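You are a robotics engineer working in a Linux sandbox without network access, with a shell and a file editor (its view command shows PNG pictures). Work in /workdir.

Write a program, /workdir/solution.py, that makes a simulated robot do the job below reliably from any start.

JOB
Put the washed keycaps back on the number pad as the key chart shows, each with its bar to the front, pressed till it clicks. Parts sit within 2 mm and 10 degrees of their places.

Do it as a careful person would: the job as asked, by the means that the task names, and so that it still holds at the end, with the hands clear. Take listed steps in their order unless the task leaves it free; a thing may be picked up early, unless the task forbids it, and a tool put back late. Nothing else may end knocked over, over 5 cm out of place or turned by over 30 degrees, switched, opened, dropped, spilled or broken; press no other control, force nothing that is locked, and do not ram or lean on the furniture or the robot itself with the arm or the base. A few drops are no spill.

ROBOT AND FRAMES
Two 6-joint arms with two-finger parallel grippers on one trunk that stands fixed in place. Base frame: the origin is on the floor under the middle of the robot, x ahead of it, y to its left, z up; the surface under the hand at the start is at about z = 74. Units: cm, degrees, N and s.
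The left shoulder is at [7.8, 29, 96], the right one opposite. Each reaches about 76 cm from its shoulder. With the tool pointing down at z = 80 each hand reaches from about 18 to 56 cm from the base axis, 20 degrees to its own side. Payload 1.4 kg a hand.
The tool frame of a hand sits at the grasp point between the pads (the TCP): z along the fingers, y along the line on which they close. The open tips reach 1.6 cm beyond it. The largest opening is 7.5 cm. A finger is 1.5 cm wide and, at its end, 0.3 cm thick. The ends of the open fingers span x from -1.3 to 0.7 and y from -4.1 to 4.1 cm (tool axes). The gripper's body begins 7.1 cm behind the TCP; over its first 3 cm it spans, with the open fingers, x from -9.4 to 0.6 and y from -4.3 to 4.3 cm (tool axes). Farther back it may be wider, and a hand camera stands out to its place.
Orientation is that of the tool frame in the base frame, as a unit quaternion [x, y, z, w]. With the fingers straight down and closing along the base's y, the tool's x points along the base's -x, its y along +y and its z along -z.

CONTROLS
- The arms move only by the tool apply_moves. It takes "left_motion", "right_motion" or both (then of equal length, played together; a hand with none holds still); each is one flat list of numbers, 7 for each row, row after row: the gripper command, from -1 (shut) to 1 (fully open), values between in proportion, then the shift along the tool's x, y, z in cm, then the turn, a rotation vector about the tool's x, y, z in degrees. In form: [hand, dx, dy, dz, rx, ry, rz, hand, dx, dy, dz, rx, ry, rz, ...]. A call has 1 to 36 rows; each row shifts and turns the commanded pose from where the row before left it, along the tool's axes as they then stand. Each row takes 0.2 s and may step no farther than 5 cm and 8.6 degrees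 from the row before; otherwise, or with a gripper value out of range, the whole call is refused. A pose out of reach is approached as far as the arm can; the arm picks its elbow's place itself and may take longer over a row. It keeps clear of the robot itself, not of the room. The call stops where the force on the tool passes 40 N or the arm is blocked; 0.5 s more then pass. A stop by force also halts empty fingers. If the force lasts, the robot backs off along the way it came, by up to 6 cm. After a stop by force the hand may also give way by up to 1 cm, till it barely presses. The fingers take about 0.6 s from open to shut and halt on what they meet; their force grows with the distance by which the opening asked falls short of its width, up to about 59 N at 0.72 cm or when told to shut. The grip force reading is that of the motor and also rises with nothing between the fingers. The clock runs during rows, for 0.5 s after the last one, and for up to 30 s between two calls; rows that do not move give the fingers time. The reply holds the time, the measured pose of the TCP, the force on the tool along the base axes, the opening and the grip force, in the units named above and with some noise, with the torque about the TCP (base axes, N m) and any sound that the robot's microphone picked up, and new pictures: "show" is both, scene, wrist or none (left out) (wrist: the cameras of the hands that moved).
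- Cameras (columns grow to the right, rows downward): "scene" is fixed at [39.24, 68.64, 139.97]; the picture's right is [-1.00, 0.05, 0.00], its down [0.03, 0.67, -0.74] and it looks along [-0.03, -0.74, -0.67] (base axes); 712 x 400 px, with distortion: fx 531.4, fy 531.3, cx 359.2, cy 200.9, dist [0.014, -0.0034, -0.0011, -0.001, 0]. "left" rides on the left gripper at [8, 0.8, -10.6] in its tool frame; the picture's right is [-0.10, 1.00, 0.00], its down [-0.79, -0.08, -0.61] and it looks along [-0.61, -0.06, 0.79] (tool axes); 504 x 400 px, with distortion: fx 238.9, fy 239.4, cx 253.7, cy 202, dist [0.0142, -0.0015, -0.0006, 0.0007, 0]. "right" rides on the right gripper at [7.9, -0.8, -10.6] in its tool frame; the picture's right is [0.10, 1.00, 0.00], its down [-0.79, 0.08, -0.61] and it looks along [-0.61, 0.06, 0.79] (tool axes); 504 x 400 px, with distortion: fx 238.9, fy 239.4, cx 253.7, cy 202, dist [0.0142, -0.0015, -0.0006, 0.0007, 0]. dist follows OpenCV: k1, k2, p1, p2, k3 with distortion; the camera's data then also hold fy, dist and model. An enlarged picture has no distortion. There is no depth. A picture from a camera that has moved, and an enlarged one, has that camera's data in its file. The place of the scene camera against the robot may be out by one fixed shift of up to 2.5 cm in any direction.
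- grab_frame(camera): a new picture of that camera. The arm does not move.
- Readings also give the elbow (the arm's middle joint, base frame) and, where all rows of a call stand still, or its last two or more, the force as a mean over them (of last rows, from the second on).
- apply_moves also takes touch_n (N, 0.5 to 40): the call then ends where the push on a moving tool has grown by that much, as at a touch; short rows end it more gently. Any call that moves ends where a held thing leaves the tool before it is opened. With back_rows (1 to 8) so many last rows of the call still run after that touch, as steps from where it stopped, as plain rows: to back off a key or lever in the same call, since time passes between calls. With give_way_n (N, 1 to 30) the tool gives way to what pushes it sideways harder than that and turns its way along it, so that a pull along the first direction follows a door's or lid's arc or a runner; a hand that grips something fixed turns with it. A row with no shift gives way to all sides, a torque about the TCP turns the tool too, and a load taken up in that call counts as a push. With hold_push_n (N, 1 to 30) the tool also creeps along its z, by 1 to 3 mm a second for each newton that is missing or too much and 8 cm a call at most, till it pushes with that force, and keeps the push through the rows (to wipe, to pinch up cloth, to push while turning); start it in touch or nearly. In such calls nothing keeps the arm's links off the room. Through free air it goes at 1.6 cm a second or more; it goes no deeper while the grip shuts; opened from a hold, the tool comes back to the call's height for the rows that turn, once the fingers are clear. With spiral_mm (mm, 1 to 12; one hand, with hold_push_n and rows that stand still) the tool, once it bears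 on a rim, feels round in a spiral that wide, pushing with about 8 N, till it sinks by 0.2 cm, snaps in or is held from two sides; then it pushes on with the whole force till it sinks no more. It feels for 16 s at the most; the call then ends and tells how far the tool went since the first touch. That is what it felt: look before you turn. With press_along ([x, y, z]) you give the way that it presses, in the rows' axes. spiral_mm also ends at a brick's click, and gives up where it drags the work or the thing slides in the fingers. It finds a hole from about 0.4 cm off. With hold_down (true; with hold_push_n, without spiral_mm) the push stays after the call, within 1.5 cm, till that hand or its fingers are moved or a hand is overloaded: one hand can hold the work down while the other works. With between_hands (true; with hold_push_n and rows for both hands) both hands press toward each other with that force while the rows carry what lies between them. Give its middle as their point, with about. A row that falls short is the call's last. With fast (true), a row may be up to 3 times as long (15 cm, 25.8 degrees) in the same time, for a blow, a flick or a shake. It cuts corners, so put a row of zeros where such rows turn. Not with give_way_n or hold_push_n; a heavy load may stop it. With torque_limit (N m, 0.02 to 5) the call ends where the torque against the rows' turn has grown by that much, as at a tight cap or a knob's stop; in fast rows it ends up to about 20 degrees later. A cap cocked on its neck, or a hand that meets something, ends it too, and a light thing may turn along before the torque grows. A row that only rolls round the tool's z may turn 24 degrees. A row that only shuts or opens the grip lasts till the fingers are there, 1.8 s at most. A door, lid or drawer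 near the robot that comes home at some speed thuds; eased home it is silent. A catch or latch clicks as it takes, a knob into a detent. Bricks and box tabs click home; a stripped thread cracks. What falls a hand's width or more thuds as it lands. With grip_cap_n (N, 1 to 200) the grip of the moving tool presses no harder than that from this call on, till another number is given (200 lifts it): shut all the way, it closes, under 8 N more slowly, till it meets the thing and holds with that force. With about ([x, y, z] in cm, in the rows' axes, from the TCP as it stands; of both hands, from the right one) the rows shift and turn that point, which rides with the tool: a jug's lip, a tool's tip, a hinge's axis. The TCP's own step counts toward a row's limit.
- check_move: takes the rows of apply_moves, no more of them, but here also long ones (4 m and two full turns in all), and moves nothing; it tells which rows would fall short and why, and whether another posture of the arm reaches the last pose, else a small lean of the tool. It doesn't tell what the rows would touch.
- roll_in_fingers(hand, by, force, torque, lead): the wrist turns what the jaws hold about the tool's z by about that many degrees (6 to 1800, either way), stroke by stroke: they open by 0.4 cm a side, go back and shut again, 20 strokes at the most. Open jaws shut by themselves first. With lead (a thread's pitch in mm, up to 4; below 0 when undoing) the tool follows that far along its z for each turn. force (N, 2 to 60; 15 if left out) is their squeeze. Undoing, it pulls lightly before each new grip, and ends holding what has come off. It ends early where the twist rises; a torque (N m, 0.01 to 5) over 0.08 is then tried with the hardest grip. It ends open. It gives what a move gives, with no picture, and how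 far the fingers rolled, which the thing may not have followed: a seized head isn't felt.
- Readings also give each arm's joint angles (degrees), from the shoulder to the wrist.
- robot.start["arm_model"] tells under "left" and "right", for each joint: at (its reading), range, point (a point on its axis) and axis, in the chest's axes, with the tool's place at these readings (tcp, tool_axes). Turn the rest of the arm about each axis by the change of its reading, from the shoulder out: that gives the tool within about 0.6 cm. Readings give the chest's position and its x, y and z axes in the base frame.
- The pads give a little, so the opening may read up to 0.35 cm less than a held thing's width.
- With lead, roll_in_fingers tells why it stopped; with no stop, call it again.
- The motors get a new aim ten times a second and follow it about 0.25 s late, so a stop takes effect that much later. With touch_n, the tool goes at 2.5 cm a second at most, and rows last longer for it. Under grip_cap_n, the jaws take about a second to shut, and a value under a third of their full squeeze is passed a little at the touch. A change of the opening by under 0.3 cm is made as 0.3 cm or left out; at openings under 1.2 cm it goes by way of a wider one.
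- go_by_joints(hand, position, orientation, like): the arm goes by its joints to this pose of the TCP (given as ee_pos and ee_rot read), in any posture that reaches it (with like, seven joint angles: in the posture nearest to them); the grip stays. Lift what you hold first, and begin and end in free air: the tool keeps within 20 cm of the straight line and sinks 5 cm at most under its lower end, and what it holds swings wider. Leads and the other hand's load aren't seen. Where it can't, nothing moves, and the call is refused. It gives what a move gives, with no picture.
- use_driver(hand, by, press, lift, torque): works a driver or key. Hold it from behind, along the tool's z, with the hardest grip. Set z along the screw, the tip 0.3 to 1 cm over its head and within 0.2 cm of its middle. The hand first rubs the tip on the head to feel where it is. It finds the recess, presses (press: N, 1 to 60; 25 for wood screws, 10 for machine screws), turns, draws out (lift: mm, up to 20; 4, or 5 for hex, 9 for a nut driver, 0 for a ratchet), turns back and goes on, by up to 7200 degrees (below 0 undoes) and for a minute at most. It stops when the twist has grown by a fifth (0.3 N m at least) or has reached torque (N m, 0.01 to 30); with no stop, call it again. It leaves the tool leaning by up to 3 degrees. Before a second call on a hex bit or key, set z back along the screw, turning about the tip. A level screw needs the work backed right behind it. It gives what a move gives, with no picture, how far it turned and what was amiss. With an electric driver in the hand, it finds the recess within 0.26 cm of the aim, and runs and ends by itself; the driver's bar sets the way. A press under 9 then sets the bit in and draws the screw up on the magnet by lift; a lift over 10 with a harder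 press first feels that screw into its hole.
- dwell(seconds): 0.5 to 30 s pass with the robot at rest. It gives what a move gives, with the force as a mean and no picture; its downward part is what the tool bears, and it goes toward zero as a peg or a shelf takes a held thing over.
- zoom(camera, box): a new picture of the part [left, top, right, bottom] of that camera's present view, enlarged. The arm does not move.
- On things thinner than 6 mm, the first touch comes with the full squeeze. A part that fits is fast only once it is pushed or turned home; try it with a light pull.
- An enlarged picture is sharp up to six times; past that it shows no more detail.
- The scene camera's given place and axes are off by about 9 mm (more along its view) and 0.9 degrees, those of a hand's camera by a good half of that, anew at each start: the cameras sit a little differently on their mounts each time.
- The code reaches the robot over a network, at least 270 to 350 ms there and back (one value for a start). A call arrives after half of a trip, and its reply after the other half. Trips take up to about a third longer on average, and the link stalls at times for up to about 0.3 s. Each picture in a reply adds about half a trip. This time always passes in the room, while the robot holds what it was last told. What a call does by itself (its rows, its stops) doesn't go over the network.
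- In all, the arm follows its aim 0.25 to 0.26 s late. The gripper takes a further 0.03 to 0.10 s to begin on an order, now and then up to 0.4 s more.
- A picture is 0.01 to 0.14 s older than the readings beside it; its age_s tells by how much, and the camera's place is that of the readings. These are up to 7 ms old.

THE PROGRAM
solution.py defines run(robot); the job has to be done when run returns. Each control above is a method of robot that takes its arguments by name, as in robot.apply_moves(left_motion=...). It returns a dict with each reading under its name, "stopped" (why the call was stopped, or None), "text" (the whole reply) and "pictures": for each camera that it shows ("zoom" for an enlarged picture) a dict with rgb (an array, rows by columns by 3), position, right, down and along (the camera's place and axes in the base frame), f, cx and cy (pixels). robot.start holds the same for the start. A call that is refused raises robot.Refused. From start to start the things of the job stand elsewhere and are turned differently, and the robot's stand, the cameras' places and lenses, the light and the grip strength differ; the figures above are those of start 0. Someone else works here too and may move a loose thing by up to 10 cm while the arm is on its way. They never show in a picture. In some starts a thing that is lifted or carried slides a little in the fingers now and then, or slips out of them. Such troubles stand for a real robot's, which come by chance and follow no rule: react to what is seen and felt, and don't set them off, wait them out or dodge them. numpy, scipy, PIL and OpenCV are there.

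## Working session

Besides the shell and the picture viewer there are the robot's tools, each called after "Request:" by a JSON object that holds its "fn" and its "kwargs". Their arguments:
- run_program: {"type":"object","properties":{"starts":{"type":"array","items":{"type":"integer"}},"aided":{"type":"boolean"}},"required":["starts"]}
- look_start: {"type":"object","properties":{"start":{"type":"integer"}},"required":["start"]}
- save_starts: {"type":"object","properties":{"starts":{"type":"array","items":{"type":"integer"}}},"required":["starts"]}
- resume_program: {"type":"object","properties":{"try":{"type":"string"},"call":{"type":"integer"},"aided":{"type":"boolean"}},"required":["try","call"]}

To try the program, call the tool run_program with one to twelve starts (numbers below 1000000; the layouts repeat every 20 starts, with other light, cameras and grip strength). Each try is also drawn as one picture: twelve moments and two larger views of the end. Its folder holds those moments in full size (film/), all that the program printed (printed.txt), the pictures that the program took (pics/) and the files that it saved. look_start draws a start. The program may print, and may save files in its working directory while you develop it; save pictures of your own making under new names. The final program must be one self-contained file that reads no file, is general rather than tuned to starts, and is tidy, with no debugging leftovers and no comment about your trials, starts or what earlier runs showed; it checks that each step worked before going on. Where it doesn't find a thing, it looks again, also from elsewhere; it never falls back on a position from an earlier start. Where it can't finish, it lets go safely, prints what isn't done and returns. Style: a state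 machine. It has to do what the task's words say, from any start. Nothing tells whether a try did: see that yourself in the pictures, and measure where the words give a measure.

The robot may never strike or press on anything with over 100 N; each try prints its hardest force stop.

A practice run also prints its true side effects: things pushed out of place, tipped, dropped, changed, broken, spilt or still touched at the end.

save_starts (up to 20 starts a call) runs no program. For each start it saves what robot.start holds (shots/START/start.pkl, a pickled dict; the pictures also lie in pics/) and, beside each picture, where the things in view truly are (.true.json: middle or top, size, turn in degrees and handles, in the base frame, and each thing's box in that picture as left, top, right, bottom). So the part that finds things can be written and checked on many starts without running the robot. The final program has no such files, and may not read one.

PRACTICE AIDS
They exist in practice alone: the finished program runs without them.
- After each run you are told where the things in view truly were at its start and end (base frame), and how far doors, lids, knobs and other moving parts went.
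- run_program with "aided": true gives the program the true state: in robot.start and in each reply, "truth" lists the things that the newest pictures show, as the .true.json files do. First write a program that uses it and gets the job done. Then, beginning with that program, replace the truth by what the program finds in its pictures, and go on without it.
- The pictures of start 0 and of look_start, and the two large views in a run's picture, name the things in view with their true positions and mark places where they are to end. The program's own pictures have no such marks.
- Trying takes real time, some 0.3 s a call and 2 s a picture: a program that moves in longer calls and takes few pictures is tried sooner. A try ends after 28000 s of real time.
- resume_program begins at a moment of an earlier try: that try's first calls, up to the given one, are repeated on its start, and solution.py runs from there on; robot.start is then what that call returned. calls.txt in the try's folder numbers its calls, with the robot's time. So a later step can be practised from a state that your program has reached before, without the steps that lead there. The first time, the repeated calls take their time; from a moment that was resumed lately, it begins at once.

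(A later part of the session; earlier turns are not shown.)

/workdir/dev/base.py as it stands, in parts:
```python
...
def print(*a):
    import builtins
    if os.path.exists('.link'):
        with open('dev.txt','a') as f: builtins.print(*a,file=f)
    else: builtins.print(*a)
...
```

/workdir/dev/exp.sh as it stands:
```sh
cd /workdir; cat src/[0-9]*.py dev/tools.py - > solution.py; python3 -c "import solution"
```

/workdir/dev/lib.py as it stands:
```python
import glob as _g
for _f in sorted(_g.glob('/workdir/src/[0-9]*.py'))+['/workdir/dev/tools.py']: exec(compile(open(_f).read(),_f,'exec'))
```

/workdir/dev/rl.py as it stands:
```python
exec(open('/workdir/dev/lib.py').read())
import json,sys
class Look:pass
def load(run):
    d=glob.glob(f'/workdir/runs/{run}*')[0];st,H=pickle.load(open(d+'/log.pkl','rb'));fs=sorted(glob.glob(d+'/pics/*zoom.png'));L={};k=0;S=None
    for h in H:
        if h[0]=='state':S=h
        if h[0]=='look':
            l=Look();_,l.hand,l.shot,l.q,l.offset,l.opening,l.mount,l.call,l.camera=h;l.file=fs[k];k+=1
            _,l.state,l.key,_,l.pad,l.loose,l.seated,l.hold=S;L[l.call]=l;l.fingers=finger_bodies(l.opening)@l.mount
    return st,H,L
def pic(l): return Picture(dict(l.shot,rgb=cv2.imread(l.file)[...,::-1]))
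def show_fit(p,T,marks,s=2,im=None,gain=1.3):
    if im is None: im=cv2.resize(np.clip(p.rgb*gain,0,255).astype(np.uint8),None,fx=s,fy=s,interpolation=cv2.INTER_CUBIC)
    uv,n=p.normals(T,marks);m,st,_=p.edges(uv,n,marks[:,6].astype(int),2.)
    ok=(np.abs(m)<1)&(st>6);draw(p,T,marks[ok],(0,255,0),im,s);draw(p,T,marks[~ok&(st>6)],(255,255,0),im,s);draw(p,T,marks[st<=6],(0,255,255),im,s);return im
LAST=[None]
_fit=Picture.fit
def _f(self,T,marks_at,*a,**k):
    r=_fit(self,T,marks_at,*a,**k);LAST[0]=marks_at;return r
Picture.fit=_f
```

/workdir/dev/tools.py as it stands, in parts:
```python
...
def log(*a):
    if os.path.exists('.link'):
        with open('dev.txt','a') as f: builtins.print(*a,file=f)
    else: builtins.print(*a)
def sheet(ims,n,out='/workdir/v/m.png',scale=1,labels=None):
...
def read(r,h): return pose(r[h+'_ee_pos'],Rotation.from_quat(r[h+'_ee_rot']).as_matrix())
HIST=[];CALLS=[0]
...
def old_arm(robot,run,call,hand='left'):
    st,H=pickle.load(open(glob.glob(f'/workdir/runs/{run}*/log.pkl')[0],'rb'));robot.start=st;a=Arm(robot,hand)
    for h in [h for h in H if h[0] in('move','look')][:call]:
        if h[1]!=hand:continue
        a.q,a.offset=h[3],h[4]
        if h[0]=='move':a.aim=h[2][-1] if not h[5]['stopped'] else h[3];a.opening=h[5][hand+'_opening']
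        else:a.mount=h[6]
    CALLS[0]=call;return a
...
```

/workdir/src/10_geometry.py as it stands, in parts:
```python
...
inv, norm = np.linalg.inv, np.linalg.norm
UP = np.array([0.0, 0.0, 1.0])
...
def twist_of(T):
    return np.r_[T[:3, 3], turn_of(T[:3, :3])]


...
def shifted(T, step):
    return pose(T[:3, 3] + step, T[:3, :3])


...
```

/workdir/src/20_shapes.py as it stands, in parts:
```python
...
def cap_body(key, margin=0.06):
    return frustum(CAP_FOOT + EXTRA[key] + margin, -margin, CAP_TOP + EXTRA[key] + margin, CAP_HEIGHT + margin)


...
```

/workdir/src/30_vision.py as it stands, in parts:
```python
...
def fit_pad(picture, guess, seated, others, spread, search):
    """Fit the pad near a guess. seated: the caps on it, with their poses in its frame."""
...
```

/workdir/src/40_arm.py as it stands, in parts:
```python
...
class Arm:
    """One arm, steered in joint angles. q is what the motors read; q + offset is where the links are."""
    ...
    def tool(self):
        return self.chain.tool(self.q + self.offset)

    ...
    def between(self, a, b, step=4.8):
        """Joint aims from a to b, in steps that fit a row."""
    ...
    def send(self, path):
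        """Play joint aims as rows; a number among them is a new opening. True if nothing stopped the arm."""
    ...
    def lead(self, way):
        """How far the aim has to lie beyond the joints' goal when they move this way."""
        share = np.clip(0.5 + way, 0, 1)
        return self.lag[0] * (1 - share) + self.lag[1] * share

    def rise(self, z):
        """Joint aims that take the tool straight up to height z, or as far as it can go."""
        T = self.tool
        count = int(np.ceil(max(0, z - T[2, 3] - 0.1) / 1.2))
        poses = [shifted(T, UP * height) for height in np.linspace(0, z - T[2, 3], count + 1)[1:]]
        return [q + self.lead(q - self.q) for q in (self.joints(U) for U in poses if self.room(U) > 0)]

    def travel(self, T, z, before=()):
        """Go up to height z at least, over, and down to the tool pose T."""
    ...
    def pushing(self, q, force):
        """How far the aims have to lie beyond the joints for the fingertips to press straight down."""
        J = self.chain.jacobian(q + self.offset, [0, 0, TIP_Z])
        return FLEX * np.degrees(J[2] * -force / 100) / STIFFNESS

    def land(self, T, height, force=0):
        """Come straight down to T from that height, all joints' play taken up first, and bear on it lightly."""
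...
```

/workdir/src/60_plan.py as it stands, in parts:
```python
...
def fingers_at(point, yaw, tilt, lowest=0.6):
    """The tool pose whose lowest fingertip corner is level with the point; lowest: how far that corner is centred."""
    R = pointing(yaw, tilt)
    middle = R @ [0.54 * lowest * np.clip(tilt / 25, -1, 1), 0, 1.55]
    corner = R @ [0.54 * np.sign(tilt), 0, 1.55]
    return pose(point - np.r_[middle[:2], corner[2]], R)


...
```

```bash
cd /workdir; for r in 020 021 022; do echo == $r; sed -n '/^def experiment/,$p' runs/${r}*/solution.py; cut -c1-260 runs/${r}*/dev.txt | tail -32; done
```

```text
== 020
def experiment(robot):
    a=old_arm(robot,'019',90);a.grip=0;q0=a.q.copy()
    for F in (22,24,25,26,27,28,29,30,31,32):
        ex=a.pushing(q0,F);aim=q0+ex+a.lead(ex);a.send(a.between(a.aim,aim,2.)+[aim]*2);r=HIST[-1][5]
        d=twist_of(inv(a.chain.tool(a.q))@a.chain.tool(aim));log(F,aim-a.q,norm(d[:3]).round(1),norm(d[3:]).round(1),r['left_force'],r['left_ee_pos'],r['left_torque'])
        if r['stopped'] or 'snap' in a.text:break
22 [-0.15  8.63  4.04 -3.71  1.1  -0.1 ] 9.3 9.0 [-0.2, -0.9, 25.6] [51.9, 15.99, 77.26] [0.02, 0.0, 0.0]
24 [-0.06  9.22  4.35 -4.07  1.25 -0.13] 9.9 9.6 [-0.6, -0.2, 27.3] [51.79, 15.92, 77.14] [-0.01, 0.01, 0.02]
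25 [-0.01  9.57  4.35 -4.08  1.19 -0.09] 10.2 9.9 [-2.0, 0.9, 28.3] [51.76, 15.92, 77.05] [0.0, 0.01, -0.04]
26 [ 0.01 10.13  4.22 -3.98  1.31 -0.07] 10.7 10.4 [1.4, -0.7, 29.5] [51.76, 15.88, 77.08] [0.01, 0.0, -0.03]
   TEXT 95 ['heard: snap']
27 [-0.03 10.07  4.22 -3.92  1.34  0.  ] 10.6 10.5 [0.1, 0.6, 29.7] [51.64, 15.94, 76.67] [-0.17, -0.01, -0.07]
END 95 91
== 021
def experiment(robot):
    a=old_arm(robot,'019',90);a.grip=0;q0=a.q.copy()
    def rep(t):
        r=HIST[-1][5];d=twist_of(inv(a.chain.tool(a.q))@a.chain.tool(a.aim));log(t,a.aim-a.q,norm(d[:3]).round(1),norm(d[3:]).round(1),r['left_force'],r['left_ee_pos'],r['left_torque'])
    for F in (26,27.5,28.5,29.5,30.5,32,34,36):
        ex=a.pushing(q0,F);aim=q0+ex+a.lead(ex);ok=a.send(a.between(a.aim,aim,2.)+[aim]*2);rep(F)
        if not ok:break
    a.send(a.between(a.aim,q0,3.)+[q0]);a.send([2.1]*3+a.rise(a.tool[2,3]+4));rep('up')
    def probe():
        q=a.q.copy();res=[]
        for s in (1,-1,1,-1):
            a.send([q+2*s,q+2*s]);res.append(a.aim-a.q)
        log('bias',np.mean(res,0),'fric',(res[0]-res[1]+res[2]-res[3])/4);a.send([q,q])
    probe()
    T=a.chain.tool(a.aim+[0,-1,1,0,0,0]);r=robot.go_by_joints(hand='left',position=[float(x) for x in T[:3,3]],orientation=[float(x) for x in Rotation.from_matrix(T[:3,:3]).as_quat()],like=HIST[-1][5]['left_joint angles'])
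    log([l for l in r['text'].split('\n') if not l.startswith(('right','chest'))]);a.read(r);a.aim=a.chain.angles(T);log(a.aim-a.q)
    a.send([a.aim]*2);rep('still')
    probe()
26 [-0.01  9.93  4.52 -4.24  1.23 -0.09] 10.6 10.3 [0.9, 0.1, 29.9] [51.76, 15.92, 77.05] [-0.01, -0.02, -0.03]
   TEXT 92 ['stopped in row 3 (left hand): the arm was blocked (hand on something outside); the commanded pose is now the measured one']
27.5 [0. 0. 0. 0. 0. 0.] 0.0 0.0 [0.5, -0.8, 0.0] [52.03, 15.8, 77.81] [-0.02, 0.04, -0.02]
up [-0.2  -2.04 -1.59  1.18 -0.3   0.02] 2.5 2.5 [0.1, 0.7, -0.9] [51.67, 16.14, 80.5] [0.01, -0.03, 0.04]
bias [ 0.02  0.01 -2.66  1.6  -0.15  0.02] fric [-0.05  0.71  1.03  0.01  0.59  0.3 ]
['clock: 149.0', 'left_ee_pos: [51.42, 15.89, 80.88]', 'left_ee_rot: [-0.012, 1.0, -0.005, 0.027]', 'left_force: [-2.2, 0.6, 0.2]', 'left_torque: [-0.02, -0.01, 0.0]', 'left_opening: 2.09', 'left_grasp_force: 0.0', 'left_joint angles: [15.8, 62.4, 0.0, 48.5, 6
[ 0.19  0.06 -0.19  0.26  0.43  0.32]
still [ 0.17  0.08 -0.23  0.28  0.42  0.41] 0.3 0.5 [-3.0, 0.4, -0.6] [51.42, 15.9, 80.88] [0.0, -0.01, 0.0]
bias [ 0.02 -0.1  -0.33  0.17  0.04  0.1 ] fric [0.17 1.48 0.04 0.63 0.6  0.4 ]
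END 105 20
== 022
def experiment(robot):
    a=old_arm(robot,'019',90);a.grip=0;q0=a.q.copy()
    def rep(t):
        r=HIST[-1][5];d=twist_of(inv(a.chain.tool(a.q))@a.chain.tool(a.aim));log(t,a.aim-a.q,norm(d[:3]).round(1),norm(d[3:]).round(1),r['left_force'],r['left_ee_pos'],r['left_torque'])
    for F in (20,):
        ex=a.pushing(q0,F);aim=q0+ex+a.lead(ex);ok=a.send(a.between(a.aim,aim,2.)+[aim]*2);rep(F)
    for n in (22,26,30):
        d=a.chain.tool(a.aim)[:3,:3].T@-UP
        r=robot.apply_moves(left_motion=[-1,0,0,0,0,0,0]*12,hold_push_n=n,press_along=[float(x) for x in d],show='none')
        log(n,[l for l in r['text'].split('\n') if not l.startswith(('right','chest','left_e','left_j'))],r['left_ee_pos']);a.read(r)
        a.send([a.aim]*3);rep('still')
        if r['stopped']:break
20 [-0.17  7.96  3.82 -3.34  1.05 -0.11] 8.6 8.5 [-1.1, 0.7, 23.7] [52.01, 15.96, 77.36] [0.02, -0.03, -0.01]
22 ['clock: 138.2', 'left_force: [1.0, -1.0, 22.8]', 'left_mean force: [1.2, -0.39, 23.57]', 'left_torque: [0.0, -0.03, -0.06]', 'left_opening: 1.58', 'left_grasp_force: 30.8', "left joints allow a turn about the tool's z of: [140.0, -100.0]"] [51.99, 15.95, 7
still [-0.16  7.91  3.89 -3.46  1.08 -0.09] 8.6 8.4 [2.4, -1.0, 22.8] [51.97, 15.95, 77.35] [0.01, 0.02, -0.03]
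26 ['clock: 142.9', 'left_force: [-2.8, 0.0, 26.2]', 'left_mean force: [-1.31, 0.16, 25.08]', 'left_torque: [-0.02, -0.03, 0.03]', 'left_opening: 1.58', 'left_grasp_force: 30.4', "left joints allow a turn about the tool's z of: [140.0, -100.0]"] [52.01, 15.95,
still [-0.16  7.91  3.8  -3.27  1.05 -0.1 ] 8.6 8.5 [-3.1, 0.9, 26.3] [52.01, 15.95, 77.31] [-0.01, -0.02, 0.0]
30 ['clock: 147.6', 'left_force: [-2.8, 1.2, 29.1]', 'left_mean force: [-3.48, 1.28, 28.35]', 'left_torque: [-0.12, -0.02, -0.01]', 'left_opening: 1.58', 'left_grasp_force: 30.5', "left joints allow a turn about the tool's z of: [140.0, -100.0]", 'heard: snap'
still [-0.17  7.21  4.6  -3.81  1.18 -0.21] 8.4 8.1 [-3.2, 2.3, 28.8] [51.96, 15.94, 77.08] [-0.13, -0.03, 0.02]
END 94 24
```

```bash
cd /workdir; bash dev/exp.sh <<'EOF'

def experiment(robot):
    a=Arm(robot,'left')
    def sync():
        T=a.chain.tool(a.q);r=robot.go_by_joints(hand='left',position=[float(x) for x in T[:3,3]],orientation=[float(x) for x in Rotation.from_matrix(T[:3,:3]).as_quat()],like=HIST[-1][5]['left_joint angles'])
        a.aim=a.q;a.read(r);log('sync',a.aim-a.q,r['left_force'],r['stopped'],r['clock'])
    def rep(t):
        r=HIST[-1][5];d=twist_of(inv(a.chain.tool(a.q))@a.chain.tool(a.aim));log(t,a.aim-a.q,norm(d[:3]).round(1),norm(d[3:]).round(1),r['left_force'],r['left_ee_pos'])
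    for p,tilt in(((61.5,28),20),((40,40),0)):
        T=fingers_at(np.r_[p,74],0,tilt);a.travel(shifted(T,UP*3),82,[0]);sync();a.land(shifted(T,-.5*UP),3,3);q0=a.q.copy()
        for F in (18,21,23,25,26,27,28,30,32,34):
            ex=a.pushing(q0,F);aim=q0+ex+a.lead(ex);ok=a.send(a.between(a.aim,aim,2.)+[aim]*2);rep(F)
            if not ok:break
        ex=a.pushing(q0,16);aim=q0+ex+a.lead(ex);ok=a.send(a.between(a.aim,aim,2.)+[aim]*2);rep(16)
        for n in (30,30):
            d=a.chain.tool(a.aim)[:3,:3].T@-UP
            r=robot.apply_moves(left_motion=[-1,0,0,0,0,0,0]*20,hold_push_n=n,press_along=[float(x) for x in d],show='none')
            log(n,[l for l in r['text'].split('\n') if not l.startswith(('right','chest','left_e','left_j','left_t','left j'))],r['left_ee_pos']);a.read(r)
        sync();a.send([a.aim]*2);rep('after');a.send(a.rise(a.tool[2,3]+4));rep('up')
EOF
```

```text
(no output)
```

Request:
{"fn": "run_program", "kwargs": {"starts": [24]}}

```text
start 24: the program crashed; ended at 27 s after 10 calls; force stops 0; side effects: kp chart is still touched; picture: runs/023_start24/film.png
truly, at the start (base frame, cm): number pad middle [48.5, 15.0, 74.7], turned -90.0 degrees; lock keycap middle [38.1, 8.7, 74.5], turned -52.0 degrees; slash keycap middle [29.9, -6.3, 74.5], turned -79.0 degrees; star keycap middle [42.0, 27.5, 74.5], turned -43.0 degrees; minus keycap middle [53.9, 43.8, 74.5], turned -65.0 degrees; seven keycap middle [36.0, 3.3, 74.5], turned -114.0 degrees; eight keycap middle [56.0, 22.8, 74.5], turned -95.0 degrees; nine keycap middle [40.4, -3.3, 74.5], turned -83.0 degrees; plus keycap middle [32.6, 22.3, 74.5], turned -127.0 degrees; four keycap middle [49.0, 31.8, 74.5], turned -98.0 degrees; five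 keycap middle [44.3, 6.9, 74.5], turned -85.0 degrees; six keycap middle [48.5, 1.0, 74.5], turned -41.0 degrees; one keycap middle [49.6, 6.7, 74.5], turned -90.0 degrees; two keycap middle [53.7, -4.8, 74.5], turned -104.0 degrees; three keycap middle [54.9, 35.9, 74.5], turned -53.0 degrees; enter keycap middle [49.3, 36.4, 74.5], turned 3.0 degrees
truly, at the end (base frame, cm): number pad middle [48.5, 15.0, 74.7], turned -90.0 degrees; lock keycap middle [38.1, 8.7, 74.5], turned -52.0 degrees; slash keycap middle [29.9, -6.3, 74.5], turned -79.0 degrees; star keycap middle [42.0, 27.5, 74.5], turned -43.0 degrees; minus keycap middle [53.9, 43.8, 74.5], turned -65.0 degrees; seven keycap middle [36.0, 3.3, 74.5], turned -114.0 degrees; eight keycap middle [56.0, 22.8, 74.5], turned -95.0 degrees; nine keycap middle [40.4, -3.3, 74.5], turned -83.0 degrees; plus keycap middle [32.6, 22.3, 74.5], turned -127.0 degrees; four keycap middle [49.0, 31.8, 74.5], turned -98.0 degrees; five keycap middle [44.3, 6.9, 74.5], turned -85.0 degrees; six keycap middle [48.5, 1.0, 74.5], turned -41.0 degrees; one keycap middle [49.6, 6.7, 74.5], turned -90.0 degrees; two keycap middle [53.7, -4.8, 74.5], turned -104.0 degrees; three keycap middle [54.9, 35.9, 74.5], turned -53.0 degrees; enter keycap middle [49.3, 36.4, 74.5], turned 3.0 degrees
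  r = _umath_linalg.det(a, signature=signature)
Traceback (most recent call last):
  File "solution.py", line 1286, in run
    try:globals().get('experiment',_run)(robot)
        ~~~~~~~~~~~~~~~~~~~~~~~~~~~~~~~~^^^^^^^
  File "solution.py", line 1309, in experiment
    sync();a.send([a.aim]*2);rep('after');a.send(a.rise(a.tool[2,3]+4));rep('up')
    ~~~~^^
  File "solution.py", line 1295, in sync
    T=a.chain.tool(a.q);r=robot.go_by_joints(hand='left',position=[float(x) for x in T[:3,3]],orientation=[float(x) for x in Rotation.from_matrix(T[:3,:3]).as_quat()],like=HIST[-1][5]['left_joint angles'])
                                                                                                                             ~~~~~~~~~~~~~~~~~~~~^^^^^^^^^^
  File "scipy/spatial/transform/_rotation.pyx", line 1159, in scipy.spatial.transform._rotation.Rotation.from_matrix
numpy.linalg.LinAlgError: SVD did not converge
```

```bash
cd /workdir; grep -v "stops so far: [0-9]'\]$" runs/023*/dev.txt | cut -c1-260
```

```text
sync [ 0.11  0.15 -0.07  0.03 -0.14 -0.03] [3.2, -0.3, -0.5] None 6.6
    landed [-0.13 -0.5   0.08 -0.33 -0.36 -0.3 ] [-1  1  1 -1 -1 -1]
18 [-0.01  8.37  4.56  5.66  0.07 -0.05] 12.6 18.6 [0.1, 0.0, 21.2] [61.04, 27.79, 75.16]
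21 [ 0.03  9.45  5.19  6.49 -0.15  0.08] 14.2 21.1 [1.2, -0.7, 25.2] [60.89, 27.82, 74.94]
23 [ 0.01 10.58  4.99  7.62 -0.13  0.07] 15.3 23.2 [1.8, 0.5, 26.9] [60.85, 27.84, 74.9]
   TEXT 6 ['stopped in row 3 (left hand): the arm was blocked (hand on something outside); the commanded pose is now the measured one']
25 [0. 0. 0. 0. 0. 0.] 0.0 0.0 [-1.3, 0.4, 2.6] [61.49, 27.88, 75.68]
16 [ 0.01  8.01  3.1   6.   -0.21  0.03] 11.4 17.1 [-1.0, 0.2, 21.0] [61.1, 27.84, 75.19]
30 ['clock: 22.3', 'left_force: [-1.0, 1.4, 1.3]', 'left_mean force: [-3.91, 0.5, 25.6]', 'left_opening: 0.0', 'left_grasp_force: 29.9', 'stops so far: 2', 'stopped in row 11 (left hand): the arm was blocked (hand on something outside); the commanded pose is n
30 ['clock: 27.2', 'left_force: [-9.6, 0.1, 23.3]', 'left_mean force: [-10.94, 0.62, 16.82]', 'left_opening: 0.0', 'left_grasp_force: 30.1', 'stops so far: 2'] [62.64, 27.81, 75.29]
Traceback (most recent call last):
  File "solution.py", line 1286, in run
    try:globals().get('experiment',_run)(robot)
        ~~~~~~~~~~~~~~~~~~~~~~~~~~~~~~~~^^^^^^^
  File "solution.py", line 1309, in experiment
    sync();a.send([a.aim]*2);rep('after');a.send(a.rise(a.tool[2,3]+4));rep('up')
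    ~~~~^^
  File "solution.py", line 1295, in sync
    T=a.chain.tool(a.q);r=robot.go_by_joints(hand='left',position=[float(x) for x in T[:3,3]],orientation=[float(x) for x in Rotation.from_matrix(T[:3,:3]).as_quat()],like=HIST[-1][5]['left_joint angles'])
                                                                                                                             ~~~~~~~~~~~~~~~~~~~~^^^^^^^^^^
  File "scipy/spatial/transform/_rotation.pyx", line 1159, in scipy.spatial.transform._rotation.Rotation.from_matrix
numpy.linalg.LinAlgError: SVD did not converge

END 7 18
```

```bash
cd /workdir; python3 - <<'EOF'
s=open('runs/023_start24/solution.py').read()
e=s[s.index('def experiment'):]
e=e.replace("(((61.5,28),20),((40,40),0))","(((40,40),0),((50,22),0))").replace("(18,21,23,25,26,27,28,30,32,34)","(21,25,26,27,28,29,30,32,34,36,38)").replace("for n in (30,30)","for n in (30,)").replace("ex=a.pushing(q0,16)","ex=a.pushing(q0,22)").replace("((50,22),0)","((52,27),5)")
open('/tmp/e.py','w').write('\n'+e)
EOF
bash dev/exp.sh < /tmp/e.py
```

```text
(no output)
```

Request:
{"fn": "resume_program", "kwargs": {"try": "runs/023_start24", "call": 0}}

```text
refused: call: 1 to 10 in that try
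```

```bash
cd /workdir; grep -v "stops so far: [0-9]'\]$" runs/024*/dev.txt | cut -c1-260
```

```text
grep: runs/024*/dev.txt: No such file or directory
```

Request:
{"fn": "resume_program", "kwargs": {"try": "runs/023_start24", "call": 1}}

```text
start 24: the program crashed; ended at 6 s after 0 calls; force stops 0; side effects: none; picture: runs/024_start24/film.png
truly, at the start (base frame, cm): number pad middle [48.5, 15.0, 74.7], turned -90.0 degrees; lock keycap middle [38.1, 8.7, 74.5], turned -52.0 degrees; slash keycap middle [29.9, -6.3, 74.5], turned -79.0 degrees; star keycap middle [42.0, 27.5, 74.5], turned -43.0 degrees; minus keycap middle [53.9, 43.8, 74.5], turned -65.0 degrees; seven keycap middle [36.0, 3.3, 74.5], turned -114.0 degrees; eight keycap middle [56.0, 22.8, 74.5], turned -95.0 degrees; nine keycap middle [40.4, -3.3, 74.5], turned -83.0 degrees; plus keycap middle [32.6, 22.3, 74.5], turned -127.0 degrees; four keycap middle [49.0, 31.8, 74.5], turned -98.0 degrees; five keycap middle [44.3, 6.9, 74.5], turned -85.0 degrees; six keycap middle [48.5, 1.0, 74.5], turned -41.0 degrees; one keycap middle [49.6, 6.7, 74.5], turned -90.0 degrees; two keycap middle [53.7, -4.8, 74.5], turned -104.0 degrees; three keycap middle [54.9, 35.9, 74.5], turned -53.0 degrees; enter keycap middle [49.3, 36.4, 74.5], turned 3.0 degrees
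truly, at the end (base frame, cm): number pad middle [48.5, 15.0, 74.7], turned -90.0 degrees; lock keycap middle [38.1, 8.7, 74.5], turned -52.0 degrees; slash keycap middle [29.9, -6.3, 74.5], turned -79.0 degrees; star keycap middle [42.0, 27.5, 74.5], turned -43.0 degrees; minus keycap middle [53.9, 43.8, 74.5], turned -65.0 degrees; seven keycap middle [36.0, 3.3, 74.5], turned -114.0 degrees; eight keycap middle [56.0, 22.8, 74.5], turned -95.0 degrees; nine keycap middle [40.4, -3.3, 74.5], turned -83.0 degrees; plus keycap middle [32.6, 22.3, 74.5], turned -127.0 degrees; four keycap middle [49.0, 31.8, 74.5], turned -98.0 degrees; five keycap middle [44.3, 6.9, 74.5], turned -85.0 degrees; six keycap middle [48.5, 1.0, 74.5], turned -41.0 degrees; one keycap middle [49.6, 6.7, 74.5], turned -90.0 degrees; two keycap middle [53.7, -4.8, 74.5], turned -104.0 degrees; three keycap middle [54.9, 35.9, 74.5], turned -53.0 degrees; enter keycap middle [49.3, 36.4, 74.5], turned 3.0 degrees
Traceback (most recent call last):
  File "solution.py", line 1286, in run
    try:globals().get('experiment',_run)(robot)
        ~~~~~~~~~~~~~~~~~~~~~~~~~~~~~~~~^^^^^^^
  File "solution.py", line 1293, in experiment
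    a=Arm(robot,'left')
  File "solution.py", line 611, in __init__
    self.wide = Picture(robot.start['pictures'][hand])
                        ~~~~~~~~~~~~~~~~~~~~~~~^^^^^^
KeyError: 'left'
```

```bash
cd /workdir; grep -v "stops so far: [0-9]'\]$" runs/024*/dev.txt | cut -c1-260
```

```text
Traceback (most recent call last):
  File "solution.py", line 1286, in run
    try:globals().get('experiment',_run)(robot)
        ~~~~~~~~~~~~~~~~~~~~~~~~~~~~~~~~^^^^^^^
  File "solution.py", line 1293, in experiment
    a=Arm(robot,'left')
  File "solution.py", line 611, in __init__
    self.wide = Picture(robot.start['pictures'][hand])
                        ~~~~~~~~~~~~~~~~~~~~~~~^^^^^^
KeyError: 'left'

END 0 3
```

```bash
cd /workdir; sed -i "s/a=Arm(robot,'left')/a=old_arm(robot,'023',1)/" /tmp/e.py; bash dev/exp.sh < /tmp/e.py
```

```text
(no output)
```

Request:
{"fn": "resume_program", "kwargs": {"try": "runs/023_start24", "call": 1}}

```text
start 24: the program ran to its end; ended at 68 s after 33 calls; force stops 1, the hardest at 40 N; side effects: none; picture: runs/025_start24/film.png
truly, at the start (base frame, cm): number pad middle [48.5, 15.0, 74.7], turned -90.0 degrees; lock keycap middle [38.1, 8.7, 74.5], turned -52.0 degrees; slash keycap middle [29.9, -6.3, 74.5], turned -79.0 degrees; star keycap middle [42.0, 27.5, 74.5], turned -43.0 degrees; minus keycap middle [53.9, 43.8, 74.5], turned -65.0 degrees; seven keycap middle [36.0, 3.3, 74.5], turned -114.0 degrees; eight keycap middle [56.0, 22.8, 74.5], turned -95.0 degrees; nine keycap middle [40.4, -3.3, 74.5], turned -83.0 degrees; plus keycap middle [32.6, 22.3, 74.5], turned -127.0 degrees; four keycap middle [49.0, 31.8, 74.5], turned -98.0 degrees; five keycap middle [44.3,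 6.9, 74.5], turned -85.0 degrees; six keycap middle [48.5, 1.0, 74.5], turned -41.0 degrees; one keycap middle [49.6, 6.7, 74.5], turned -90.0 degrees; two keycap middle [53.7, -4.8, 74.5], turned -104.0 degrees; three keycap middle [54.9, 35.9, 74.5], turned -53.0 degrees; enter keycap middle [49.3, 36.4, 74.5], turned 3.0 degrees
truly, at the end (base frame, cm): number pad middle [48.5, 15.0, 74.7], turned -90.0 degrees; lock keycap middle [38.1, 8.7, 74.5], turned -52.0 degrees; slash keycap middle [29.9, -6.3, 74.5], turned -79.0 degrees; star keycap middle [42.0, 27.5, 74.5], turned -43.0 degrees; minus keycap middle [53.9, 43.8, 74.5], turned -65.0 degrees; seven keycap middle [36.0, 3.3, 74.5], turned -114.0 degrees; eight keycap middle [56.0, 22.8, 74.5], turned -95.0 degrees; nine keycap middle [40.4, -3.3, 74.5], turned -83.0 degrees; plus keycap middle [32.6, 22.3, 74.5], turned -127.0 degrees; four keycap middle [49.0, 31.8, 74.5], turned -98.0 degrees; five keycap middle [44.3, 6.9, 74.5], turned -85.0 degrees; six keycap middle [48.5, 1.0, 74.5], turned -41.0 degrees; one keycap middle [49.6, 6.7, 74.5], turned -90.0 degrees; two keycap middle [53.7, -4.8, 74.5], turned -104.0 degrees; three keycap middle [54.9, 35.9, 74.5], turned -53.0 degrees; enter keycap middle [49.3, 36.4, 74.5], turned 3.0 degrees
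```

```bash
cd /workdir; grep -v "stops so far: [0-9]'\]$" runs/025*/dev.txt | cut -c1-260
```

```text
sync [ 0.06 -0.03  0.13 -0.19 -0.14  0.06] [0.2, -1.1, 0.2] None 9.7
    landed [-0.18 -0.66  0.1   0.82 -0.05  0.05] [-1  1  1 -1 -1 -1]
21 [-0.13  6.22  3.16 -6.27 -1.76 -0.11] 5.3 3.6 [0.2, 0.1, 24.9] [39.82, 39.86, 75.31]
25 [-0.1   7.31  3.13 -7.12 -2.1  -0.08] 5.9 3.9 [0.2, 0.8, 30.3] [39.59, 39.8, 75.18]
26 [-0.09  7.56  3.24 -7.37 -2.17 -0.06] 6.2 4.1 [1.9, 0.6, 30.9] [39.59, 39.79, 75.17]
27 [-0.1   7.5   3.58 -7.76 -2.29 -0.07] 6.3 4.0 [-0.2, 0.3, 30.3] [39.57, 39.81, 75.05]
28 [-0.05  7.52  3.61 -7.96 -2.31 -0.02] 6.3 3.9 [-0.7, 0.9, 32.6] [39.47, 39.73, 74.88]
29 [-0.12  7.73  3.65 -8.21 -2.41 -0.09] 6.4 4.0 [-0.4, 1.3, 32.3] [39.39, 39.77, 74.83]
30 [-0.15  7.97  3.75 -8.45 -2.48 -0.12] 6.6 4.1 [0.3, 0.4, 33.9] [39.38, 39.79, 74.81]
32 [-0.12  8.29  4.24 -9.27 -2.67 -0.08] 7.0 4.2 [-0.5, 0.3, 35.8] [39.37, 39.78, 74.78]
34 [-0.08  8.75  4.49 -9.76 -2.81 -0.05] 7.4 4.5 [-0.7, 0.1, 37.4] [39.38, 39.76, 74.74]
   TEXT 13 ['stopped in row 3 (left hand): the force on the tool passed its limit at 40 N (the readings are from after the stop); the commanded pose is now the measured one']
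36 [0. 0. 0. 0. 0. 0.] 0.0 0.0 [-0.4, 0.1, 1.2] [38.84, 39.76, 75.64]
16 [-0.05  5.92  3.21 -7.57 -2.26 -0.02] 5.0 2.7 [-3.0, 0.2, 30.6] [39.14, 39.76, 75.06]
30 ['clock: 34.6', 'left_force: [-3.2, 1.0, 30.2]', 'left_mean force: [-3.03, 0.17, 30.95]', 'left_opening: 0.0', 'left_grasp_force: 0.1', 'stops so far: 1, the hardest at 40 N'] [39.25, 39.74, 75.25]
sync [ 0.05  0.34  0.31 -0.79 -0.39  0.05] [-0.1, -1.2, 2.3] None 35.7
after [-0.06  0.32  0.32 -0.69 -0.25  0.06] 0.3 0.3 [-0.2, 0.3, 3.0] [39.27, 39.85, 75.58]
up [ 0.03 -0.76 -0.97  0.82 -0.08  0.03] 0.9 0.9 [0.4, 0.3, -0.8] [39.21, 39.84, 79.59]
sync [ 0.01 -0.05  0.18 -0.24  0.13 -0.09] [-1.4, 0.1, -0.3] None 42.2
    landed [-0.15 -0.51  0.01  0.81  0.11 -0.15] [-1  1  1 -1 -1 -1]
21 [-0.12  7.57  4.65 -4.11  0.32 -0.14] 8.5 8.1 [0.4, -0.3, 24.7] [51.61, 27.04, 75.19]
25 [-0.09  8.75  5.29 -4.93  0.31 -0.11] 9.7 9.1 [0.6, -0.3, 27.8] [51.42, 27.05, 75.04]
26 [-0.12  9.11  5.09 -4.72  0.33 -0.14] 10.0 9.5 [0.3, 0.4, 29.7] [51.36, 27.08, 74.9]
27 [-0.13  9.41  5.12 -4.68  0.35 -0.16] 10.2 9.9 [3.5, 0.3, 30.9] [51.34, 27.09, 74.81]
28 [-0.07  9.41  5.35 -4.88  0.39 -0.21] 10.3 9.9 [0.0, 0.1, 30.2] [51.22, 27.05, 74.57]
29 [-0.04  9.76  5.47 -5.    0.29 -0.19] 10.7 10.2 [1.2, 0.1, 32.1] [51.21, 27.06, 74.56]
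   TEXT 25 ['stopped in row 3 (left hand): the arm was blocked (hand on something outside); the commanded pose is now the measured one']
30 [0. 0. 0. 0. 0. 0.] 0.0 0.0 [0.5, 0.3, 0.7] [51.3, 27.03, 75.58]
16 [-0.06  7.86  4.18 -4.84  0.3  -0.19] 8.3 7.2 [-0.8, 0.8, 29.3] [50.97, 27.05, 74.96]
30 ['clock: 63.6', 'left_force: [-1.4, 1.2, 30.2]', 'left_mean force: [-1.68, 0.65, 30.0]', 'left_opening: 0.0', 'left_grasp_force: 0.0', 'stops so far: 2, the hardest at 40 N'] [50.9, 27.04, 74.71]
sync [ 0.01  0.79  0.65 -0.63  0.06  0.  ] [2.5, 0.6, 4.1] None 64.8
after [-0.02  0.87  0.49 -0.44  0.06 -0.02] 0.9 0.9 [1.2, -1.1, 3.5] [51.32, 27.01, 75.56]
up [-0.05 -1.35 -0.08  0.38 -0.    0.06] 1.1 1.1 [3.4, 0.0, -1.5] [51.43, 27.04, 79.5]
END 28 38
```

```bash
cd /workdir; bash dev/exp.sh <<'EOF'

def experiment(robot):
    a=old_arm(robot,'023',1)
    def sync():
        T=a.chain.tool(a.q);r=robot.go_by_joints(hand='left',position=[float(x) for x in T[:3,3]],orientation=[float(x) for x in Rotation.from_matrix(T[:3,:3]).as_quat()],like=HIST[-1][5]['left_joint angles'])
        a.aim=a.q;a.read(r)
    def rep(t):
        r=HIST[-1][5];d=twist_of(inv(a.chain.tool(a.q))@a.chain.tool(a.aim));log(t,a.aim-a.q,norm(d[:3]).round(1),norm(d[3:]).round(1),r['left_force'],r['left_ee_pos'])
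    T=fingers_at(np.r_[55.5,1.5,74],0,22);a.travel(shifted(T,UP*3),82,[0]);sync()
    for F,still in ((28,0),(30,0),(32,0),(34,0),(38,0),(44,0),(44,2)):
        a.land(shifted(T,-.5*UP),3,3);q0=a.q.copy()
        ex=a.pushing(q0,18);aim0=q0+ex+a.lead(ex);a.send(a.between(a.aim,aim0,3.)+[aim0]);rep(18)
        ex=a.pushing(q0,F);aim=q0+ex+a.lead(ex);ok=a.send([aim]*(1+still)+[aim0]);rep((F,len(HIST[-1][2])))
        if ok:a.send([q0])
        sync()
EOF
```

```text
(no output)
```

Request:
{"fn": "resume_program", "kwargs": {"try": "runs/023_start24", "call": 1}}

```text
start 24: the program ran to its end; ended at 68 s after 30 calls; force stops 0; side effects: none; picture: runs/026_start24/film.png
truly, at the start (base frame, cm): number pad middle [48.5, 15.0, 74.7], turned -90.0 degrees; lock keycap middle [38.1, 8.7, 74.5], turned -52.0 degrees; slash keycap middle [29.9, -6.3, 74.5], turned -79.0 degrees; star keycap middle [42.0, 27.5, 74.5], turned -43.0 degrees; minus keycap middle [53.9, 43.8, 74.5], turned -65.0 degrees; seven keycap middle [36.0, 3.3, 74.5], turned -114.0 degrees; eight keycap middle [56.0, 22.8, 74.5], turned -95.0 degrees; nine keycap middle [40.4, -3.3, 74.5], turned -83.0 degrees; plus keycap middle [32.6, 22.3, 74.5], turned -127.0 degrees; four keycap middle [49.0, 31.8, 74.5], turned -98.0 degrees; five keycap middle [44.3, 6.9, 74.5], turned -85.0 degrees; six keycap middle [48.5, 1.0, 74.5], turned -41.0 degrees; one keycap middle [49.6, 6.7, 74.5], turned -90.0 degrees; two keycap middle [53.7, -4.8, 74.5], turned -104.0 degrees; three keycap middle [54.9, 35.9, 74.5], turned -53.0 degrees; enter keycap middle [49.3, 36.4, 74.5], turned 3.0 degrees
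truly, at the end (base frame, cm): number pad middle [48.5, 15.0, 74.7], turned -90.0 degrees; lock keycap middle [38.1, 8.7, 74.5], turned -52.0 degrees; slash keycap middle [29.9, -6.3, 74.5], turned -79.0 degrees; star keycap middle [42.0, 27.5, 74.5], turned -43.0 degrees; minus keycap middle [53.9, 43.8, 74.5], turned -65.0 degrees; seven keycap middle [36.0, 3.3, 74.5], turned -114.0 degrees; eight keycap middle [56.0, 22.8, 74.5], turned -95.0 degrees; nine keycap middle [40.4, -3.3, 74.5], turned -83.0 degrees; plus keycap middle [32.6, 22.3, 74.5], turned -127.0 degrees; four keycap middle [49.0, 31.8, 74.5], turned -98.0 degrees; five keycap middle [44.3, 6.9, 74.5], turned -85.0 degrees; six keycap middle [48.5, 1.0, 74.5], turned -41.0 degrees; one keycap middle [49.6, 6.7, 74.5], turned -90.0 degrees; two keycap middle [53.7, -4.8, 74.5], turned -104.0 degrees; three keycap middle [54.9, 35.9, 74.5], turned -53.0 degrees; enter keycap middle [49.3, 36.4, 74.5], turned 3.0 degrees
```

```bash
cd /workdir; grep -v "stops so far: [0-9]'\]$" runs/026*/dev.txt | cut -c1-260
```

```text
    landed [-0.07 -1.16  1.08  0.13 -0.12 -0.1 ] [-1  1  1 -1 -1 -1]
18 [ 0.06  9.31  3.03  6.61 -1.89  0.04] 12.8 19.1 [-1.1, 1.2, 21.2] [54.61, 1.62, 75.29]
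   TEXT 5 ['stopped in row 4 (left hand): the arm was blocked (hand on something outside); the commanded pose is now the measured one']
(28, 4) [0. 0. 0. 0. 0. 0.] 0.0 0.0 [-2.2, 2.7, 3.4] [55.05, 1.57, 75.82]
    landed [-0.11 -0.44 -0.55  1.33 -0.06  0.08] [-1  1  1 -1 -1 -1]
18 [-0.09  9.36  2.51  6.68 -1.87 -0.12] 12.5 18.6 [1.0, -1.1, 21.6] [54.57, 1.79, 75.15]
   TEXT 8 ['stopped in row 4 (left hand): the arm was blocked (hand on something outside); the commanded pose is now the measured one']
(30, 4) [0. 0. 0. 0. 0. 0.] 0.0 0.0 [-5.7, 3.6, 0.9] [55.06, 1.61, 75.8]
    landed [-0.2  -0.89  0.44  0.98  0.05 -0.25] [-1  1  1 -1 -1 -1]
18 [-0.1   8.35  4.74  5.04 -1.68 -0.2 ] 12.5 18.2 [1.9, -1.1, 21.2] [54.43, 1.73, 75.18]
   TEXT 11 ['stopped in row 4 (left hand): the arm was blocked (hand on something outside); the commanded pose is now the measured one']
(32, 4) [0. 0. 0. 0. 0. 0.] 0.0 0.0 [-6.4, 3.6, 1.5] [54.92, 1.69, 75.78]
    landed [-0.04 -0.25 -0.85  1.36  0.03 -0.18] [-1  1  1 -1 -1 -1]
18 [-0.05  8.49  4.71  5.38 -1.97 -0.19] 12.8 18.6 [-1.7, 0.3, 22.0] [54.8, 1.73, 75.29]
   TEXT 14 ['stopped in row 4 (left hand): the arm was blocked (hand on something outside); the commanded pose is now the measured one']
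(34, 6) [0. 0. 0. 0. 0. 0.] 0.0 0.0 [-4.6, 3.0, 2.9] [55.7, 1.22, 76.33]
    landed [-0.12 -0.75  0.15  0.82 -0.05 -0.27] [-1  1  1 -1 -1 -1]
18 [ 0.03  8.75  3.85  5.85 -1.89 -0.08] 12.6 18.5 [2.5, -0.7, 21.9] [54.54, 1.65, 75.16]
   TEXT 17 ['stopped in row 4 (left hand): the arm was blocked (hand on something outside); the commanded pose is now the measured one']
(38, 6) [0. 0. 0. 0. 0. 0.] 0.0 0.0 [-4.0, 3.1, 1.3] [55.87, 1.12, 76.35]
    landed [-0.1  -1.07  0.87  0.4  -0.09 -0.02] [-1  1  1 -1 -1 -1]
18 [-0.21  7.92  5.92  4.48 -1.89 -0.2 ] 12.8 18.4 [-1.3, 0.4, 22.2] [54.72, 1.85, 75.3]
   TEXT 20 ['stopped in row 4 (left hand): the arm was blocked (hand on something outside); the commanded pose is now the measured one']
(44, 8) [0. 0. 0. 0. 0. 0.] 0.0 0.0 [-5.1, 2.0, 1.3] [55.68, 1.31, 76.35]
    landed [-0.05 -0.09 -1.17  1.82  0.1  -0.09] [-1  1  1 -1 -1 -1]
18 [-0.02  9.71  1.89  6.99 -1.87 -0.21] 12.5 18.6 [0.7, -0.4, 21.4] [54.56, 1.82, 75.15]
   TEXT 23 ['stopped in row 4 (left hand): the arm was blocked (hand on something outside); the commanded pose is now the measured one']
(44, 10) [0. 0. 0. 0. 0. 0.] 0.0 0.0 [-4.2, 2.0, 0.8] [55.7, 1.4, 76.32]
END 23 36
```

```bash
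cd /workdir; cat > /tmp/a.py <<'EOF'
exec(open('/workdir/dev/rl.py').read())
st,H,L=load('019');ims=[]
for c in (162+1,180):
    l=L[c];p=pic(l);hid=np.array([*l.fingers,cap_body(l.key,.15)@inv(l.hold)@l.mount])
    T,sh,cov=fit_pad(p,inv(l.camera)@l.pad,l.seated,hid,[1,1,1,2,2,3],.6);print(c,sh,list(l.seated))
    ims.append(show_fit(p,T,LAST[0](T),s=1.6,gain=1.8))
sheet(ims,2)
EOF
python3 /tmp/a.py
```

```text
163 0.8617021276595744 ['star', 'slash', 'lock', 'nine', 'eight']
180 0.8181818181818182 ['star', 'slash', 'lock', 'nine', 'eight', 'seven']
```

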